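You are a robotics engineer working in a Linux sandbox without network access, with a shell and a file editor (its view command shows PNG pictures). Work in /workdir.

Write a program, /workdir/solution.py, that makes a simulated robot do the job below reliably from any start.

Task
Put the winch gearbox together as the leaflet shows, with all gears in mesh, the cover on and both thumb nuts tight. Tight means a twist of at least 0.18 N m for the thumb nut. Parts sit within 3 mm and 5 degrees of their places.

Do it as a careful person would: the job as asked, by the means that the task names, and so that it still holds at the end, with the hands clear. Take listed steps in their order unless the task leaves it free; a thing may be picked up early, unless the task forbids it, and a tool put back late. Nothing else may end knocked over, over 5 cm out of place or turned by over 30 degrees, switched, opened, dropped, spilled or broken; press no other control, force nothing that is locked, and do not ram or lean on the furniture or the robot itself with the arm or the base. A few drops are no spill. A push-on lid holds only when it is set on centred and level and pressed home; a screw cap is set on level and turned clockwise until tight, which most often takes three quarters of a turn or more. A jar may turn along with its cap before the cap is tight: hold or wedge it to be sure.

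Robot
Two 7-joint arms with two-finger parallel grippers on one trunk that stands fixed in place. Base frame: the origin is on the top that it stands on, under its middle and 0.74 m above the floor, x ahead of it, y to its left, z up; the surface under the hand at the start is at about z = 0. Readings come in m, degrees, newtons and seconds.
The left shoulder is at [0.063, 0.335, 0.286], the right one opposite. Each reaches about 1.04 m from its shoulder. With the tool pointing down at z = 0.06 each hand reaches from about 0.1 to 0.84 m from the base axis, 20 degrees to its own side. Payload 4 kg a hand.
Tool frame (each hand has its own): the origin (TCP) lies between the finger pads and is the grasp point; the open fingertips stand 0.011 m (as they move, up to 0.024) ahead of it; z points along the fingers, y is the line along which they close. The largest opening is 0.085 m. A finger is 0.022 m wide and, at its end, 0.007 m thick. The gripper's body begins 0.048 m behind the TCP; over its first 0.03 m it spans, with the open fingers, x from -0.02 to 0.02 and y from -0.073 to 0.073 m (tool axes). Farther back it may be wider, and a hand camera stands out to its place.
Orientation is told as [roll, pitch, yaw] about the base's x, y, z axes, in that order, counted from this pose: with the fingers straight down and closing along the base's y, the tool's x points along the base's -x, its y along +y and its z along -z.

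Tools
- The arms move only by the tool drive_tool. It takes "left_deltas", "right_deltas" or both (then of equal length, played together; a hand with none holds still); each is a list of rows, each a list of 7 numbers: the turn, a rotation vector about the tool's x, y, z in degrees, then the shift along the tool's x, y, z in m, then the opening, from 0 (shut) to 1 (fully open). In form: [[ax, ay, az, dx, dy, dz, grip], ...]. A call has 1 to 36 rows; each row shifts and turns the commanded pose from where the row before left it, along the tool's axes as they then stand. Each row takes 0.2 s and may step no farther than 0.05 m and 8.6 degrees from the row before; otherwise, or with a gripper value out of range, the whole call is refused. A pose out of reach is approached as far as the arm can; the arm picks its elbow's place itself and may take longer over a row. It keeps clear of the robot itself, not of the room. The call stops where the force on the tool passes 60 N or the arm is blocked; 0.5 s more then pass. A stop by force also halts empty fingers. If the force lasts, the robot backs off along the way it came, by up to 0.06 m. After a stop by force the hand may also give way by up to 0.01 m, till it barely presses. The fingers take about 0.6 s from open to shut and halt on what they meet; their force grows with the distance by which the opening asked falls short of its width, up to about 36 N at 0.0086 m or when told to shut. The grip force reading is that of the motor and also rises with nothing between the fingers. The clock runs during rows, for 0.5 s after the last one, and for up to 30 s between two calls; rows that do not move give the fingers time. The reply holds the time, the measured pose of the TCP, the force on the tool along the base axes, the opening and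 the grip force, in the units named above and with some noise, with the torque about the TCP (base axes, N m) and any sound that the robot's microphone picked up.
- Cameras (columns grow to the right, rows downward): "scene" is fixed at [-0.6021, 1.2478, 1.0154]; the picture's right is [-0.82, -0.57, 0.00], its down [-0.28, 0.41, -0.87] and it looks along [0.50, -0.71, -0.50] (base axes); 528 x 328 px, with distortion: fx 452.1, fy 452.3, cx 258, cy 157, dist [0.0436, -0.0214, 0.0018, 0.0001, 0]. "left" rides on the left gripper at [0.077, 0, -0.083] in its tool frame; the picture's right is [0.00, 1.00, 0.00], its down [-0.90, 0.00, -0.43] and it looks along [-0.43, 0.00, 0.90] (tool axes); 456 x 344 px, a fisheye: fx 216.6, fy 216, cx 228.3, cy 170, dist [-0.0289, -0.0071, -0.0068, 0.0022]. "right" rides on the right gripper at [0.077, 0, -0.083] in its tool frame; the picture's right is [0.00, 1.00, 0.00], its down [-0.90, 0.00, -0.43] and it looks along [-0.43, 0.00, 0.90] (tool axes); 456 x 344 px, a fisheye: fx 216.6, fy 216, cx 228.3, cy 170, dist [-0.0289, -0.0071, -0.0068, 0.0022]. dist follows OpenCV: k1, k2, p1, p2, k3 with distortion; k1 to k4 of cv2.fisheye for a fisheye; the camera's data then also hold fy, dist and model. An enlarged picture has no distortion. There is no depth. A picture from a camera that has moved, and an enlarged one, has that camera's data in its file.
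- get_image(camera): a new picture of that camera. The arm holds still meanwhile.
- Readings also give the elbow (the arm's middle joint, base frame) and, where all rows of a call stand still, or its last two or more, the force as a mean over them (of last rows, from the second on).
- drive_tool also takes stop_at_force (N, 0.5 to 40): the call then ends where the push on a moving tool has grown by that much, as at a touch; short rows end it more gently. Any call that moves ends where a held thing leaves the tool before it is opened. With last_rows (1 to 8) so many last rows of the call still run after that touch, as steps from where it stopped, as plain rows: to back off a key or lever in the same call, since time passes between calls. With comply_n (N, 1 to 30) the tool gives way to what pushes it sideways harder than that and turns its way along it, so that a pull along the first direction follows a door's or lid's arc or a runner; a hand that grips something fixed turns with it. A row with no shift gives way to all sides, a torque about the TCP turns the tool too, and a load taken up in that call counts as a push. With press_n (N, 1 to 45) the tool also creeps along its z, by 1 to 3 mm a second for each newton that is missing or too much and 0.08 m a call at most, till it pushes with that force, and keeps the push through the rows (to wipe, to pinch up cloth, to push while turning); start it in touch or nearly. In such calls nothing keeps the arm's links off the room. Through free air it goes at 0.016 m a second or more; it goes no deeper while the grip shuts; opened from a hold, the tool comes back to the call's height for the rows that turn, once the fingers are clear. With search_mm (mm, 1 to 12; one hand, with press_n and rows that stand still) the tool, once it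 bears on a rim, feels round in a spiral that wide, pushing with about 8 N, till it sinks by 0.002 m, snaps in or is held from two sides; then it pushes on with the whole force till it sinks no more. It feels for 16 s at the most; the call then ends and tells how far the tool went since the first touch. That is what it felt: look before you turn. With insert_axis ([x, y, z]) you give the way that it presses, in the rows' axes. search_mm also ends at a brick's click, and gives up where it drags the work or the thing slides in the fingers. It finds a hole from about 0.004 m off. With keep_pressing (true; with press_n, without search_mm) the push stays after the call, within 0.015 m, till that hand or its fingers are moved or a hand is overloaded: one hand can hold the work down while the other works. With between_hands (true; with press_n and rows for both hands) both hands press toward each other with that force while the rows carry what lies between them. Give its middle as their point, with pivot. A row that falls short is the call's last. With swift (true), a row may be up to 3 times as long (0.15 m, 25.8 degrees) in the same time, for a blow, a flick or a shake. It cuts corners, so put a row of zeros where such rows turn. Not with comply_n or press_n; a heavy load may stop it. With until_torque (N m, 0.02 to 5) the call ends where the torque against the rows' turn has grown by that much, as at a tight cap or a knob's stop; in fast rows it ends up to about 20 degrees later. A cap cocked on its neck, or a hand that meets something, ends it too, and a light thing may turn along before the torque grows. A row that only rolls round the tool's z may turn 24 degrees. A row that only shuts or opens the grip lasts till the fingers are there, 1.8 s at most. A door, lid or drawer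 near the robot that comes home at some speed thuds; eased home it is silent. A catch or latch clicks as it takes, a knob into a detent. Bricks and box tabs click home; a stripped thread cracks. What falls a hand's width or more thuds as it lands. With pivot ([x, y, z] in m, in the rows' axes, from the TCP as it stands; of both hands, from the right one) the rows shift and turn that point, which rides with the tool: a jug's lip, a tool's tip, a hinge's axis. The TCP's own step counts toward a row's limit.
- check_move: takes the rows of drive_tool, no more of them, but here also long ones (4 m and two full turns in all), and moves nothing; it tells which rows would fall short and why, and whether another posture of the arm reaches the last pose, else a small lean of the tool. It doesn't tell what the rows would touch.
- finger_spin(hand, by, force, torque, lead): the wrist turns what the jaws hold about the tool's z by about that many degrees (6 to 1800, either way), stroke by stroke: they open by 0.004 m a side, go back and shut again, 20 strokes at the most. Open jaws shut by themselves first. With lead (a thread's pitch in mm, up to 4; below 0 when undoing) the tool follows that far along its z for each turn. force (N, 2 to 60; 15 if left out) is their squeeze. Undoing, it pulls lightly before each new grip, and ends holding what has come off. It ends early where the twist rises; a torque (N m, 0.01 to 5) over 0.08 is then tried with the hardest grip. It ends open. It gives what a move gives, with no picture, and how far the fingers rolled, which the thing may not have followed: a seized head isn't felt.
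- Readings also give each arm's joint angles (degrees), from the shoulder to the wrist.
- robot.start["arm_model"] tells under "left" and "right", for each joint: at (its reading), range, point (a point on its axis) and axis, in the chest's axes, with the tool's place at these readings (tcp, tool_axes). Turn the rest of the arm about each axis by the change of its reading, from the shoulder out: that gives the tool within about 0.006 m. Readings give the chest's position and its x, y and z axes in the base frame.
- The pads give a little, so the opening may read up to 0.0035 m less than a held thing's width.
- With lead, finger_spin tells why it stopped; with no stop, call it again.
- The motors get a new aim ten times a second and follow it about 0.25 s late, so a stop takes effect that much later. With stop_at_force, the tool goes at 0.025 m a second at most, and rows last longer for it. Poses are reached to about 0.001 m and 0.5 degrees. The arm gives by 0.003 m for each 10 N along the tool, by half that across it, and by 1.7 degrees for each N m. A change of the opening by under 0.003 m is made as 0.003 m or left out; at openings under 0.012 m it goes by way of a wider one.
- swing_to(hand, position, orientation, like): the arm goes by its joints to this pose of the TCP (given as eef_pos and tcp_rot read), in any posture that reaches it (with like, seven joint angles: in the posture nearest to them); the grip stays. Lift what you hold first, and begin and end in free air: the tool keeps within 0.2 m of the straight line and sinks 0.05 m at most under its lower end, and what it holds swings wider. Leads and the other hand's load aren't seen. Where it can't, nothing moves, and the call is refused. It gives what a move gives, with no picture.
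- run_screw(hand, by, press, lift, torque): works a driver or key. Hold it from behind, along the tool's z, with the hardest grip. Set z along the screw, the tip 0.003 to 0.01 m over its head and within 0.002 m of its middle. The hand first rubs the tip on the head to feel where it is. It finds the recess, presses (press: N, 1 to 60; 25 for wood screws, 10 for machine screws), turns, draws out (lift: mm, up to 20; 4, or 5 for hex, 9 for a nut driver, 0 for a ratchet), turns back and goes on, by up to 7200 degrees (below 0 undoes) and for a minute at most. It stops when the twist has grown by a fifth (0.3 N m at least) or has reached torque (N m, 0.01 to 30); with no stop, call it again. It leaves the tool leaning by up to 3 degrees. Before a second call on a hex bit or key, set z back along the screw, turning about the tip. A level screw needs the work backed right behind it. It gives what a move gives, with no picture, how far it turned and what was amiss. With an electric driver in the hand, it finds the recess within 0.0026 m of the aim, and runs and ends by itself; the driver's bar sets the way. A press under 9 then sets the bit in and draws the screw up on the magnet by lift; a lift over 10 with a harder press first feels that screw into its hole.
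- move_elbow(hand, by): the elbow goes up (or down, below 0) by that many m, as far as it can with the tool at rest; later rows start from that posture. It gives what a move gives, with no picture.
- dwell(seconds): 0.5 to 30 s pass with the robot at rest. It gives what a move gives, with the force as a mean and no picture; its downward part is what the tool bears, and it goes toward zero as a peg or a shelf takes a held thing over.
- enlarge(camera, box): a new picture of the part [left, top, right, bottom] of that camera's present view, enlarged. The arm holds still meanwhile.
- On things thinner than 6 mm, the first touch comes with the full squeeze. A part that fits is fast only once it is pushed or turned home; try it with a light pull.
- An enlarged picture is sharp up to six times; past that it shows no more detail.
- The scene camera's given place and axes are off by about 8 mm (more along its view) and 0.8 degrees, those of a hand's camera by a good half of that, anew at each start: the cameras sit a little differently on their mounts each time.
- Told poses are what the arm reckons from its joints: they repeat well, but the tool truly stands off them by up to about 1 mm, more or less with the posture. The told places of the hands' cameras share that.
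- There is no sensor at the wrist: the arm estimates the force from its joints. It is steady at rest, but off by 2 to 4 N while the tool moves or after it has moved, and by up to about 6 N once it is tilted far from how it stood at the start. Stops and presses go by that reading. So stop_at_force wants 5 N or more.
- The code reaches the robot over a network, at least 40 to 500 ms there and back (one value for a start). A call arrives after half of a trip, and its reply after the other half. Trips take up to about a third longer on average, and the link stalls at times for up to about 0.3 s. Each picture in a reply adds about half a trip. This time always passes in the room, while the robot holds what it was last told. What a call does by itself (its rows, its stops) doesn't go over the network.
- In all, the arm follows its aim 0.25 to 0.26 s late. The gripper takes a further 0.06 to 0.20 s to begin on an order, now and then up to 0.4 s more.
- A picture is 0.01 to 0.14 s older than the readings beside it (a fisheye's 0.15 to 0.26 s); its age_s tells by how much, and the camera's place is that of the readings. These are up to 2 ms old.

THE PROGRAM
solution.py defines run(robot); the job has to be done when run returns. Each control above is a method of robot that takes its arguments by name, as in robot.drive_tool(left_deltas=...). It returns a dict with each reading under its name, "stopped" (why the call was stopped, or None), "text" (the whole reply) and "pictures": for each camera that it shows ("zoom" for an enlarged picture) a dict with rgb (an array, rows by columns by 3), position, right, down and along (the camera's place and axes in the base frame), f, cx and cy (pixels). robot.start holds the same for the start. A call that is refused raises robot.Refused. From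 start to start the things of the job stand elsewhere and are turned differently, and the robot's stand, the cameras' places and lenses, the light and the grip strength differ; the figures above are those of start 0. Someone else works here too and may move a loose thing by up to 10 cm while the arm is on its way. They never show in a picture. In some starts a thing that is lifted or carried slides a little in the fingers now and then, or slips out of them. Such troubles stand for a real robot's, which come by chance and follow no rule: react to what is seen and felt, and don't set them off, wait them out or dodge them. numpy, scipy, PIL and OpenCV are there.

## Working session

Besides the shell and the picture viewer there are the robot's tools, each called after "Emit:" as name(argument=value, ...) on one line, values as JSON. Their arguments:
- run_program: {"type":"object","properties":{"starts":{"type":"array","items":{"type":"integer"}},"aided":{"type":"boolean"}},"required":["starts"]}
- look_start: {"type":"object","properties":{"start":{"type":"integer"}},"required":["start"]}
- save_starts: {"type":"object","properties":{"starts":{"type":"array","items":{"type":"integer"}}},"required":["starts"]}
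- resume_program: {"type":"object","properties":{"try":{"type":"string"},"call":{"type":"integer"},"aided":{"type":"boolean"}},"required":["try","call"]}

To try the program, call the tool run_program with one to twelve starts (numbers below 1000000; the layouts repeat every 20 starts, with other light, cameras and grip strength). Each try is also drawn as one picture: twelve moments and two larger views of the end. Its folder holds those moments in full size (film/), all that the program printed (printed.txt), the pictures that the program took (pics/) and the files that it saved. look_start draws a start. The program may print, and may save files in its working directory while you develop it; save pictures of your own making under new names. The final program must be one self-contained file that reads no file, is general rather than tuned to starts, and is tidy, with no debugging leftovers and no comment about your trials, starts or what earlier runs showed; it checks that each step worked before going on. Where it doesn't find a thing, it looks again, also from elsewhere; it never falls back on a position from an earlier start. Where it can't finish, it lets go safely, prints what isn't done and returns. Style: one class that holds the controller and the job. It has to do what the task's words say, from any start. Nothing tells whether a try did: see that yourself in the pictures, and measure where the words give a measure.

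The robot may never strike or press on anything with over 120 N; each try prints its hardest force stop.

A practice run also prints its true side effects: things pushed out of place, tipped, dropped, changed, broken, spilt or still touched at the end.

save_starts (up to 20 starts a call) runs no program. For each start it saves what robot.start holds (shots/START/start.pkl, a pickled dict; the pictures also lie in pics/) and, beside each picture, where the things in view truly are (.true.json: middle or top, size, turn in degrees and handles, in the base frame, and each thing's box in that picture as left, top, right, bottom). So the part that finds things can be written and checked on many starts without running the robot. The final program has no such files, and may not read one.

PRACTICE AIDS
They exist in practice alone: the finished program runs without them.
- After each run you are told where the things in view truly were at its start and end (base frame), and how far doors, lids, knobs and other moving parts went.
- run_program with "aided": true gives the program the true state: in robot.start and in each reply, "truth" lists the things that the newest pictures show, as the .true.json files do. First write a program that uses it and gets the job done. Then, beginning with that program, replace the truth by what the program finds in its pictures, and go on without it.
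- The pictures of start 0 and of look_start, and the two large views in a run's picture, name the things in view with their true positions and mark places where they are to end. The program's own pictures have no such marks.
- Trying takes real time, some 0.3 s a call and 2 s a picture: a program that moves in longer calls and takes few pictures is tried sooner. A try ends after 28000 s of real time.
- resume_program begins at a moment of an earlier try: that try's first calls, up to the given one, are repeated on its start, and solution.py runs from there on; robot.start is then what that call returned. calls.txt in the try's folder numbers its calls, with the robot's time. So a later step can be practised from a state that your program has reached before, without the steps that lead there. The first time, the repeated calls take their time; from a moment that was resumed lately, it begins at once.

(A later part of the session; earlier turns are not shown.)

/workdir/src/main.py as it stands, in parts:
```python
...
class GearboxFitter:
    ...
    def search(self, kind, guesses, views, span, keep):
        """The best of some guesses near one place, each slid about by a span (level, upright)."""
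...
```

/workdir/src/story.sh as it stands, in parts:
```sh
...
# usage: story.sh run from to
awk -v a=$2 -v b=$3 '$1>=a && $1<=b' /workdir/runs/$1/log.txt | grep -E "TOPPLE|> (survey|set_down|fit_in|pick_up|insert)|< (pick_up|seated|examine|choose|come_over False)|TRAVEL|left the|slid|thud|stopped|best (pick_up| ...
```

Emit:
run_program(starts=[118,116,110,100,102,104,108,109,112,114,119,138], aided=true)

```text
start 118: the program ran to its end; ended at 926 s after 454 calls; force stops 0; side effects: none; picture: runs/025_start118/film.png
truly, at the start (base frame, m): ring gear middle [0.307, 0.0, 0.02], turned -76.0 degrees; sun gear middle [0.138, -0.269, 0.026], turned -29.0 degrees; planet gear middle [0.334, 0.182, 0.021], turned 163.0 degrees; planet gear middle [0.223, 0.182, 0.021], turned 144.0 degrees; planet gear middle [0.104, 0.061, 0.019], turned 113.0 degrees; gear cover middle [0.275, -0.432, 0.029], turned -97.0 degrees; thumb nut middle [0.094, -0.162, 0.008], turned 136.0 degrees; thumb nut middle [0.09, -0.434, 0.008], turned -77.0 degrees; winch leaflet middle [0.528, -0.234, 0.133], turned -93.0 degrees; disc sander plug middle [0.75, -0.058, 0.2], turned 180.0 degrees; winch gear case middle [0.292, -0.2, 0.051], turned -90.0 degrees; cordless polisher middle [0.85, -0.301, 0.294], turned -180.0 degrees; winch board middle [0.262, -0.2, 0.006], turned -90.0 degrees; cordless polisher trigger middle [0.85, -0.332, 0.308], slid to -0.0 (shut 0.0, open 0.006); battery pack middle [0.85, -0.3, 0.172], turned -180.0 degrees; disc sander cord middle [0.797, -0.026, 0.148]
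truly, at the end (base frame, m): ring gear middle [0.292, -0.201, 0.048], turned -99.0 degrees; sun gear middle [0.292, -0.2, 0.054], turned -44.0 degrees; planet gear middle [0.326, -0.2, 0.054], turned 107.0 degrees; planet gear middle [0.275, -0.23, 0.054], turned 10.0 degrees; planet gear middle [0.275, -0.171, 0.054], turned -158.0 degrees; gear cover middle [0.292, -0.2, 0.074], turned -89.0 degrees; thumb nut middle [0.292, -0.277, 0.083], turned -161.0 degrees; thumb nut middle [0.292, -0.123, 0.083], turned 12.0 degrees; red tape gun middle [0.265, -0.675, 0.029], turned 0.0 degrees; ignition coil box middle [0.252, 0.275, 0.028], turned -84.0 degrees; winch leaflet middle [0.528, -0.234, 0.133], turned -93.0 degrees; brake cylinder middle [0.152, 0.27, 0.023], turned -102.0 degrees
truly, parts that move: cordless polisher trigger slides from 0 (shut) to 6 (open) mm: -0 at the start, -0 to -0 on the way, -0 at the end; cordless polisher anvil turns from 0 (shut) to 360 (open) degrees: -0 at the start, -0 to -0 on the way, -0 at the end

start 116: the program ran to its end; ended at 1139 s after 475 calls; force stops 0; side effects: none; picture: runs/025_start116/film.png
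truly, at the start (base frame, m): ring gear middle [0.288, 0.058, 0.02], turned -10.0 degrees; sun gear middle [0.092, -0.224, 0.014], turned -110.0 degrees; planet gear middle [0.371, 0.173, 0.026], turned 71.0 degrees; planet gear middle [0.264, 0.198, 0.026], turned -168.0 degrees; planet gear middle [0.129, -0.1, 0.026], turned 30.0 degrees; gear cover middle [0.287, -0.417, 0.029], turned -77.0 degrees; thumb nut middle [0.159, -0.262, 0.02], turned 162.0 degrees; thumb nut middle [0.161, -0.335, 0.02], turned 121.0 degrees; winch leaflet middle [0.529, -0.149, 0.133], turned -91.0 degrees; disc sander plug middle [0.75, -0.008, 0.2], turned 180.0 degrees; winch gear case middle [0.292, -0.15, 0.051], turned -90.0 degrees; winch board middle [0.262, -0.15, 0.006], turned -90.0 degrees; red tape gun middle [0.265, -0.625, 0.029], turned 0.0 degrees; disc sander cord middle [0.797, 0.024, 0.148]; cordless polisher anvil middle [0.85, -0.351, 0.353], turned to -0.0 degrees (shut 0.0, open 360.0); cordless polisher trigger middle [0.85, -0.282, 0.308], slid to -0.0 (shut 0.0, open 0.006)
truly, at the end (base frame, m): ring gear middle [0.293, -0.15, 0.048], turned -30.0 degrees; sun gear middle [0.293, -0.15, 0.054], turned -105.0 degrees; planet gear middle [0.275, -0.179, 0.054], turned -37.0 degrees; planet gear middle [0.276, -0.12, 0.054], turned -180.0 degrees; planet gear middle [0.326, -0.15, 0.054], turned 132.0 degrees; gear cover middle [0.293, -0.15, 0.074], turned -90.0 degrees; thumb nut middle [0.293, -0.073, 0.083], turned -159.0 degrees; thumb nut middle [0.161, -0.335, 0.02], turned 121.0 degrees; red tape gun middle [0.265, -0.625, 0.029], turned 0.0 degrees; ignition coil box middle [0.252, 0.325, 0.028], turned -84.0 degrees; brake cylinder middle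 [0.152, 0.32, 0.023], turned -102.0 degrees
truly, parts that move: cordless polisher anvil turns from 0 (shut) to 360 (open) degrees: -0 at the start, -0 to -0 on the way, -0 at the end; cordless polisher trigger slides from 0 (shut) to 6 (open) mm: -0 at the start, -0 to -0 on the way, -0 at the end
Stopped: the thumb nut 1 did not come tight. Not done: thumb nut 1, thumb nut 2.

start 110: the program ran to its end; ended at 844 s after 394 calls; force stops 0; side effects: none; picture: runs/025_start110/film.png
truly, at the start (base frame, m): ring gear middle [0.357, 0.05, 0.02], turned -76.0 degrees; sun gear middle [0.151, -0.268, 0.014], turned -54.0 degrees; planet gear middle [0.399, 0.2, 0.026], turned -13.0 degrees; planet gear middle [0.264, 0.2, 0.026], turned 111.0 degrees; planet gear middle [0.182, 0.097, 0.026], turned -33.0 degrees; gear cover middle [0.352, -0.385, 0.029], turned -72.0 degrees; thumb nut middle [0.167, 0.016, 0.012], turned -79.0 degrees; thumb nut middle [0.216, -0.435, 0.02], turned 178.0 degrees; ignition coil box middle [0.302, 0.325, 0.028], turned -84.0 degrees; winch gear case middle [0.342, -0.15, 0.051], turned -90.0 degrees; winch leaflet middle [0.579, -0.156, 0.133], turned -89.0 degrees; brake cylinder middle [0.202, 0.32, 0.023], turned -102.0 degrees; winch board middle [0.312, -0.15, 0.006], turned -90.0 degrees
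truly, at the end (base frame, m): ring gear middle [0.342, -0.151, 0.048], turned -100.0 degrees; planet gear middle [0.325, -0.121, 0.054], turned -39.0 degrees; planet gear middle [0.325, -0.179, 0.054], turned 83.0 degrees; planet gear middle [0.376, -0.151, 0.054], turned -87.0 degrees; gear cover middle [0.343, -0.15, 0.074], turned -90.0 degrees; thumb nut middle [0.342, -0.227, 0.083], turned 134.0 degrees; thumb nut middle [0.342, -0.073, 0.083], turned -132.0 degrees; red tape gun middle [0.315, -0.625, 0.029], turned 0.0 degrees; ignition coil box middle [0.302, 0.325, 0.028], turned -84.0 degrees; brake cylinder middle [0.202, 0.32, 0.023], turned -102.0 degrees

start 100: the program ran to its end; ended at 876 s after 433 calls; force stops 0; side effects: none; picture: runs/025_start100/film.png
truly, at the start (base frame, m): ring gear middle [0.387, 0.142, 0.02], turned -95.0 degrees; sun gear middle [0.184, -0.072, 0.026], turned 75.0 degrees; planet gear middle [0.383, 0.308, 0.026], turned 56.0 degrees; planet gear middle [0.307, 0.315, 0.026], turned -145.0 degrees; planet gear middle [0.223, 0.206, 0.026], turned -38.0 degrees; gear cover middle [0.352, -0.285, 0.029], turned -72.0 degrees; thumb nut middle [0.152, -0.276, 0.008], turned -47.0 degrees; thumb nut middle [0.168, 0.002, 0.012], turned 90.0 degrees; winch leaflet middle [0.575, -0.106, 0.133], turned -88.0 degrees; winch gear case middle [0.342, -0.05, 0.051], turned -90.0 degrees; winch board middle [0.312, -0.05, 0.006], turned -90.0 degrees; ignition coil box middle [0.302, 0.425, 0.028], turned -84.0 degrees; brake cylinder middle [0.202, 0.42, 0.023], turned -102.0 degrees
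truly, at the end (base frame, m): ring gear middle [0.342, -0.05, 0.048], turned -131.0 degrees; sun gear middle [0.342, -0.05, 0.054], turned 39.0 degrees; planet gear middle [0.325, -0.079, 0.054], turned 66.0 degrees; planet gear middle [0.376, -0.051, 0.054], turned -150.0 degrees; planet gear middle [0.325, -0.021, 0.054], turned -54.0 degrees; gear cover middle [0.342, -0.05, 0.074], turned -90.0 degrees; thumb nut middle [0.342, 0.027, 0.083], turned 22.0 degrees; thumb nut middle [0.342, -0.127, 0.083], turned -52.0 degrees; red tape gun middle [0.315, -0.525, 0.029], turned 0.0 degrees; ignition coil box middle [0.302, 0.425, 0.028], turned -84.0 degrees; brake cylinder middle [0.202, 0.42, 0.023], turned -102.0 degrees

start 102: the program ran to its end; ended at 942 s after 433 calls; force stops 0; side effects: none; picture: runs/025_start102/film.png
truly, at the start (base frame, m): ring gear middle [0.357, 0.15, 0.02], turned -76.0 degrees; sun gear middle [0.163, -0.063, 0.02], turned 147.0 degrees; planet gear middle [0.314, 0.303, 0.026], turned 171.0 degrees; planet gear middle [0.242, 0.304, 0.026], turned -162.0 degrees; planet gear middle [0.167, 0.138, 0.022], turned 39.0 degrees; gear cover middle [0.335, -0.342, 0.029], turned -94.0 degrees; thumb nut middle [0.183, -0.387, 0.02], turned 104.0 degrees; thumb nut middle [0.221, -0.145, 0.02], turned -131.0 degrees; winch leaflet middle [0.569, -0.132, 0.133], turned -89.0 degrees; winch gear case middle [0.342, -0.05, 0.051], turned -90.0 degrees; winch board middle [0.312, -0.05, 0.006], turned -90.0 degrees; ignition coil box middle [0.302, 0.425, 0.028], turned -84.0 degrees; brake cylinder middle [0.202, 0.42, 0.023], turned -102.0 degrees; disc sander plug middle [0.8, 0.092, 0.2],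 turned 180.0 degrees
truly, at the end (base frame, m): ring gear middle [0.342, -0.051, 0.048], turned -102.0 degrees; sun gear middle [0.342, -0.05, 0.054], turned 116.0 degrees; planet gear middle [0.376, -0.05, 0.054], turned 122.0 degrees; planet gear middle [0.325, -0.021, 0.054], turned 145.0 degrees; planet gear middle [0.325, -0.079, 0.054], turned 100.0 degrees; gear cover middle [0.343, -0.05, 0.074], turned -90.0 degrees; thumb nut middle [0.342, -0.127, 0.083], turned 132.0 degrees; thumb nut middle [0.342, 0.027, 0.083], turned -156.0 degrees; red tape gun middle [0.315, -0.525, 0.029], turned 0.0 degrees; ignition coil box middle [0.302, 0.425, 0.028], turned -84.0 degrees; brake cylinder middle [0.202, 0.42, 0.023], turned -102.0 degrees

start 104: the program ran to its end; ended at 879 s after 383 calls; force stops 0; side effects: none; picture: runs/025_start104/film.png
truly, at the start (base frame, m): ring gear middle [0.357, 0.05, 0.02], turned -76.0 degrees; sun gear middle [0.197, -0.266, 0.026], turned 88.0 degrees; planet gear middle [0.437, 0.183, 0.026], turned 119.0 degrees; planet gear middle [0.365, 0.205, 0.026], turned 84.0 degrees; planet gear middle [0.165, 0.153, 0.021], turned 71.0 degrees; gear cover middle [0.334, -0.404, 0.029], turned -77.0 degrees; thumb nut middle [0.222, -0.21, 0.02], turned 12.0 degrees; thumb nut middle [0.132, -0.42, 0.008], turned 162.0 degrees; winch leaflet middle [0.576, -0.202, 0.133], turned -88.0 degrees; winch gear case middle [0.342, -0.15, 0.051], turned -90.0 degrees; winch board middle [0.312, -0.15, 0.006], turned -90.0 degrees; ignition coil box middle [0.302, 0.325, 0.028], turned -84.0 degrees; brake cylinder middle [0.202, 0.32, 0.023], turned -102.0 degrees; disc sander plug middle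 [0.8, -0.008, 0.2], turned 180.0 degrees
truly, at the end (base frame, m): ring gear middle [0.342, -0.151, 0.048], turned -99.0 degrees; sun gear middle [0.341, -0.15, 0.054], turned 137.0 degrees; planet gear middle [0.325, -0.122, 0.054], turned -135.0 degrees; planet gear middle [0.376, -0.151, 0.054], turned 59.0 degrees; planet gear middle [0.325, -0.18, 0.054], turned 156.0 degrees; gear cover middle [0.342, -0.151, 0.074], turned -90.0 degrees; thumb nut middle [0.341, -0.228, 0.083], turned -49.0 degrees; thumb nut middle [0.342, -0.074, 0.083], turned -93.0 degrees; red tape gun middle [0.315, -0.625, 0.029], turned 0.0 degrees; ignition coil box middle [0.302, 0.325, 0.028], turned -84.0 degrees; brake cylinder middle [0.202, 0.32, 0.023], turned -102.0 degrees

start 108: the program ran to its end; ended at 769 s after 385 calls; force stops 0; side effects: none; picture: runs/025_start108/film.png
truly, at the start (base frame, m): ring gear middle [0.357, 0.15, 0.02], turned -76.0 degrees; sun gear middle [0.214, -0.146, 0.026], turned -43.0 degrees; planet gear middle [0.265, 0.294, 0.026], turned 100.0 degrees; planet gear middle [0.402, 0.33, 0.022], turned -99.0 degrees; planet gear middle [0.188, 0.123, 0.026], turned -3.0 degrees; gear cover middle [0.356, -0.356, 0.029], turned -177.0 degrees; thumb nut middle [0.148, -0.259, 0.008], turned 167.0 degrees; thumb nut middle [0.194, -0.353, 0.02], turned 101.0 degrees; winch leaflet middle [0.576, -0.042, 0.133], turned -87.0 degrees; ignition coil box middle [0.302, 0.425, 0.028], turned -84.0 degrees; winch gear case middle [0.342, -0.05, 0.051], turned -90.0 degrees; winch board middle [0.312, -0.05, 0.006], turned -90.0 degrees; disc sander plug middle [0.8, 0.092, 0.2], turned 180.0 degrees;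 brake cylinder middle [0.202, 0.42, 0.023], turned -102.0 degrees
truly, at the end (base frame, m): ring gear middle [0.341, -0.05, 0.048], turned -102.0 degrees; planet gear middle [0.325, -0.02, 0.054], turned 51.0 degrees; planet gear middle [0.325, -0.079, 0.054], turned -167.0 degrees; planet gear middle [0.376, -0.05, 0.054], turned -44.0 degrees; gear cover middle [0.343, -0.05, 0.074], turned -90.0 degrees; thumb nut middle [0.342, 0.027, 0.083], turned 162.0 degrees; thumb nut middle [0.342, -0.127, 0.083], turned 150.0 degrees; red tape gun middle [0.315, -0.525, 0.029], turned 0.0 degrees; ignition coil box middle [0.302, 0.425, 0.028], turned -84.0 degrees; brake cylinder middle [0.202, 0.42, 0.023], turned -102.0 degrees

start 109: the program ran to its end; ended at 892 s after 409 calls; force stops 0; side effects: none; picture: runs/025_start109/film.png
truly, at the start (base frame, m): ring gear middle [0.336, 0.043, 0.02], turned 90.0 degrees; sun gear middle [0.222, -0.113, 0.026], turned -90.0 degrees; planet gear middle [0.458, 0.187, 0.022], turned -49.0 degrees; planet gear middle [0.328, 0.153, 0.026], turned 155.0 degrees; planet gear middle [0.159, 0.112, 0.02], turned 114.0 degrees; gear cover middle [0.245, -0.434, 0.029], turned 2.0 degrees; thumb nut middle [0.129, -0.23, 0.008], turned -103.0 degrees; thumb nut middle [0.153, -0.275, 0.008], turned -109.0 degrees; ignition coil box middle [0.302, 0.325, 0.028], turned -84.0 degrees; winch leaflet middle [0.576, -0.197, 0.133], turned -87.0 degrees; winch gear case middle [0.342, -0.15, 0.051], turned -90.0 degrees; brake cylinder middle [0.202, 0.32, 0.023], turned -102.0 degrees; winch board middle [0.312, -0.15, 0.006], turned -90.0 degrees; disc sander plug middle [0.8, -0.008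, 0.2], turned 180.0 degrees
truly, at the end (base frame, m): ring gear middle [0.342, -0.149, 0.048], turned 62.0 degrees; sun gear middle [0.342, -0.149, 0.054], turned -93.0 degrees; planet gear middle [0.325, -0.179, 0.054], turned -68.0 degrees; planet gear middle [0.375, -0.15, 0.054], turned 171.0 degrees; planet gear middle [0.325, -0.12, 0.054], turned 77.0 degrees; gear cover middle [0.342, -0.149, 0.074], turned 90.0 degrees; thumb nut middle [0.342, -0.226, 0.083], turned 160.0 degrees; thumb nut middle [0.342, -0.072, 0.083], turned -115.0 degrees; red tape gun middle [0.315, -0.625, 0.029], turned 0.0 degrees; ignition coil box middle [0.302, 0.325, 0.028], turned -84.0 degrees; brake cylinder middle [0.202, 0.32, 0.023], turned -102.0 degrees

start 112: the program ran to its end; ended at 885 s after 473 calls; force stops 0; side effects: none; picture: runs/025_start112/film.png
truly, at the start (base frame, m): ring gear middle [0.357, 0.05, 0.02], turned -76.0 degrees; sun gear middle [0.197, 0.207, 0.026], turned 98.0 degrees; planet gear middle [0.348, 0.202, 0.026], turned 116.0 degrees; planet gear middle [0.28, 0.188, 0.026], turned 64.0 degrees; planet gear middle [0.179, -0.192, 0.026], turned -2.0 degrees; gear cover middle [0.347, -0.422, 0.029], turned -171.0 degrees; thumb nut middle [0.183, -0.326, 0.02], turned -141.0 degrees; thumb nut middle [0.205, -0.486, 0.02], turned -154.0 degrees; red tape gun middle [0.315, -0.625, 0.029], turned 0.0 degrees; winch leaflet middle [0.567, -0.072, 0.133], turned -89.0 degrees; disc sander plug middle [0.8, -0.008, 0.2], turned 180.0 degrees; winch gear case middle [0.342, -0.15, 0.051], turned -90.0 degrees; winch board middle [0.312, -0.15, 0.006], turned -90.0 degrees; disc sander cord middle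 [0.847, 0.024, 0.148]
truly, at the end (base frame, m): ring gear middle [0.341, -0.151, 0.048], turned -100.0 degrees; sun gear middle [0.342, -0.15, 0.054], turned 18.0 degrees; planet gear middle [0.375, -0.15, 0.054], turned 79.0 degrees; planet gear middle [0.324, -0.12, 0.054], turned -160.0 degrees; planet gear middle [0.325, -0.179, 0.054], turned -13.0 degrees; gear cover middle [0.342, -0.15, 0.074], turned -90.0 degrees; thumb nut middle [0.341, -0.073, 0.083], turned -173.0 degrees; thumb nut middle [0.341, -0.227, 0.083], turned -114.0 degrees; red tape gun middle [0.315, -0.625, 0.029], turned 0.0 degrees; ignition coil box middle [0.302, 0.325, 0.028], turned -84.0 degrees; brake cylinder middle [0.202, 0.32, 0.023], turned -102.0 degrees

start 114: the program ran to its end; ended at 864 s after 409 calls; force stops 0; side effects: none; picture: runs/025_start114/film.png
truly, at the start (base frame, m): ring gear middle [0.363, 0.061, 0.02], turned -5.0 degrees; sun gear middle [0.184, -0.259, 0.026], turned 134.0 degrees; planet gear middle [0.264, 0.169, 0.026], turned -16.0 degrees; planet gear middle [0.343, 0.232, 0.021], turned 112.0 degrees; planet gear middle [0.232, 0.085, 0.026], turned -16.0 degrees; gear cover middle [0.366, -0.399, 0.029], turned 91.0 degrees; thumb nut middle [0.222, -0.055, 0.02], turned -169.0 degrees; thumb nut middle [0.236, -0.34, 0.02], turned -57.0 degrees; winch leaflet middle [0.563, -0.273, 0.133], turned -90.0 degrees; ignition coil box middle [0.302, 0.325, 0.028], turned -84.0 degrees; winch gear case middle [0.342, -0.15, 0.051], turned -90.0 degrees; winch board middle [0.312, -0.15, 0.006], turned -90.0 degrees; brake cylinder middle [0.202, 0.32, 0.023], turned -102.0 degrees
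truly, at the end (base frame, m): ring gear middle [0.342, -0.151, 0.048], turned -65.0 degrees; sun gear middle [0.341, -0.151, 0.054], turned -131.0 degrees; planet gear middle [0.325, -0.18, 0.054], turned -63.0 degrees; planet gear middle [0.324, -0.121, 0.054], turned 57.0 degrees; planet gear middle [0.375, -0.151, 0.054], turned -110.0 degrees; gear cover middle [0.342, -0.151, 0.074], turned 90.0 degrees; thumb nut middle [0.341, -0.074, 0.083], turned 150.0 degrees; thumb nut middle [0.341, -0.228, 0.083], turned -98.0 degrees; red tape gun middle [0.315, -0.625, 0.029], turned 0.0 degrees; ignition coil box middle [0.302, 0.325, 0.028], turned -84.0 degrees; brake cylinder middle [0.202, 0.32, 0.023], turned -102.0 degrees; winch leaflet middle [0.563, -0.273, 0.133], turned -90.0 degrees

start 119: the program ran to its end; ended at 1110 s after 495 calls; force stops 0; side effects: none; picture: runs/025_start119/film.png
truly, at the start (base frame, m): ring gear middle [0.357, 0.05, 0.02], turned -76.0 degrees; sun gear middle [0.178, -0.029, 0.026], turned 163.0 degrees; planet gear middle [0.403, 0.23, 0.022], turned 104.0 degrees; planet gear middle [0.304, 0.206, 0.026], turned 84.0 degrees; planet gear middle [0.184, 0.167, 0.026], turned -47.0 degrees; gear cover middle [0.29, -0.404, 0.029], turned 5.0 degrees; thumb nut middle [0.154, -0.298, 0.008], turned 81.0 degrees; thumb nut middle [0.186, -0.237, 0.02], turned -40.0 degrees; winch leaflet middle [0.573, -0.173, 0.133], turned -87.0 degrees; winch gear case middle [0.342, -0.15, 0.051], turned -90.0 degrees; winch board middle [0.312, -0.15, 0.006], turned -90.0 degrees; ignition coil box middle [0.302, 0.325, 0.028], turned -84.0 degrees; disc sander plug middle [0.8, -0.008, 0.2],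 turned 180.0 degrees; cordless polisher middle [0.9, -0.251, 0.294], turned -180.0 degrees; cordless polisher anvil middle [0.9, -0.351, 0.353], turned to -0.0 degrees (shut 0.0, open 360.0); battery pack middle [0.9, -0.25, 0.172], turned -180.0 degrees
truly, at the end (base frame, m): ring gear middle [0.341, -0.15, 0.048], turned -99.0 degrees; sun gear middle [0.342, -0.15, 0.054], turned -135.0 degrees; planet gear middle [0.325, -0.179, 0.054], turned 35.0 degrees; planet gear middle [0.375, -0.15, 0.054], turned 34.0 degrees; planet gear middle [0.325, -0.12, 0.054], turned -36.0 degrees; gear cover middle [0.342, -0.15, 0.074], turned 90.0 degrees; thumb nut middle [0.341, -0.227, 0.083], turned 61.0 degrees; thumb nut middle [0.341, -0.073, 0.083], turned -7.0 degrees; red tape gun middle [0.315, -0.625, 0.029], turned 0.0 degrees; ignition coil box middle [0.302, 0.325, 0.028], turned -84.0 degrees; brake cylinder middle [0.202, 0.32, 0.023], turned -102.0 degrees
truly, parts that move: cordless polisher anvil turns from 0 (shut) to 360 (open) degrees: -0 at the start, -0 to -0 on the way, -0 at the end

start 138: the program ran to its end; ended at 1361 s after 571 calls; force stops 0; side effects: none; picture: runs/025_start138/film.png
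truly, at the start (base frame, m): ring gear middle [0.307, 0.0, 0.02], turned -76.0 degrees; sun gear middle [0.138, -0.269, 0.026], turned -29.0 degrees; planet gear middle [0.334, 0.182, 0.021], turned 163.0 degrees; planet gear middle [0.223, 0.182, 0.021], turned 144.0 degrees; planet gear middle [0.104, 0.061, 0.019], turned 113.0 degrees; gear cover middle [0.275, -0.432, 0.029], turned -97.0 degrees; thumb nut middle [0.094, -0.162, 0.008], turned 136.0 degrees; thumb nut middle [0.09, -0.434, 0.008], turned -77.0 degrees; winch leaflet middle [0.528, -0.234, 0.133], turned -93.0 degrees; winch gear case middle [0.292, -0.2, 0.051], turned -90.0 degrees; disc sander plug middle [0.75, -0.058, 0.2], turned 180.0 degrees; cordless polisher middle [0.85, -0.301, 0.294], turned -180.0 degrees; cordless polisher trigger middle [0.85, -0.332, 0.308], slid to -0.0 (shut 0.0, open 0.006); winch board middle [0.262, -0.2, 0.006], turned -90.0 degrees; ignition coil box middle [0.252, 0.275, 0.028], turned -84.0 degrees; cordless polisher anvil middle [0.85, -0.401, 0.353], turned to -0.0 degrees (shut 0.0, open 360.0)
truly, at the end (base frame, m): ring gear middle [0.292, -0.2, 0.048], turned -100.0 degrees; sun gear middle [0.293, -0.199, 0.054], turned -68.0 degrees; planet gear middle [0.275, -0.229, 0.054], turned -113.0 degrees; planet gear middle [0.326, -0.199, 0.054], turned 78.0 degrees; planet gear middle [0.276, -0.17, 0.054], turned 127.0 degrees; gear cover middle [0.293, -0.2, 0.074], turned -90.0 degrees; thumb nut middle [0.292, -0.123, 0.083], turned -79.0 degrees; thumb nut middle [0.292, -0.277, 0.083], turned 21.0 degrees; red tape gun middle [0.265, -0.675, 0.029], turned 0.0 degrees; ignition coil box middle [0.252, 0.275, 0.028], turned -84.0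 degrees; winch leaflet middle [0.528, -0.234, 0.133], turned -93.0 degrees; brake cylinder middle [0.151, 0.276, 0.023], turned -107.0 degrees
truly, parts that move: cordless polisher trigger slides from 0 (shut) to 6 (open) mm: -0 at the start, -0 to -0 on the way, -0 at the end; cordless polisher anvil turns from 0 (shut) to 360 (open) degrees: -0 at the start, -0 to -0 on the way, -0 at the end
```

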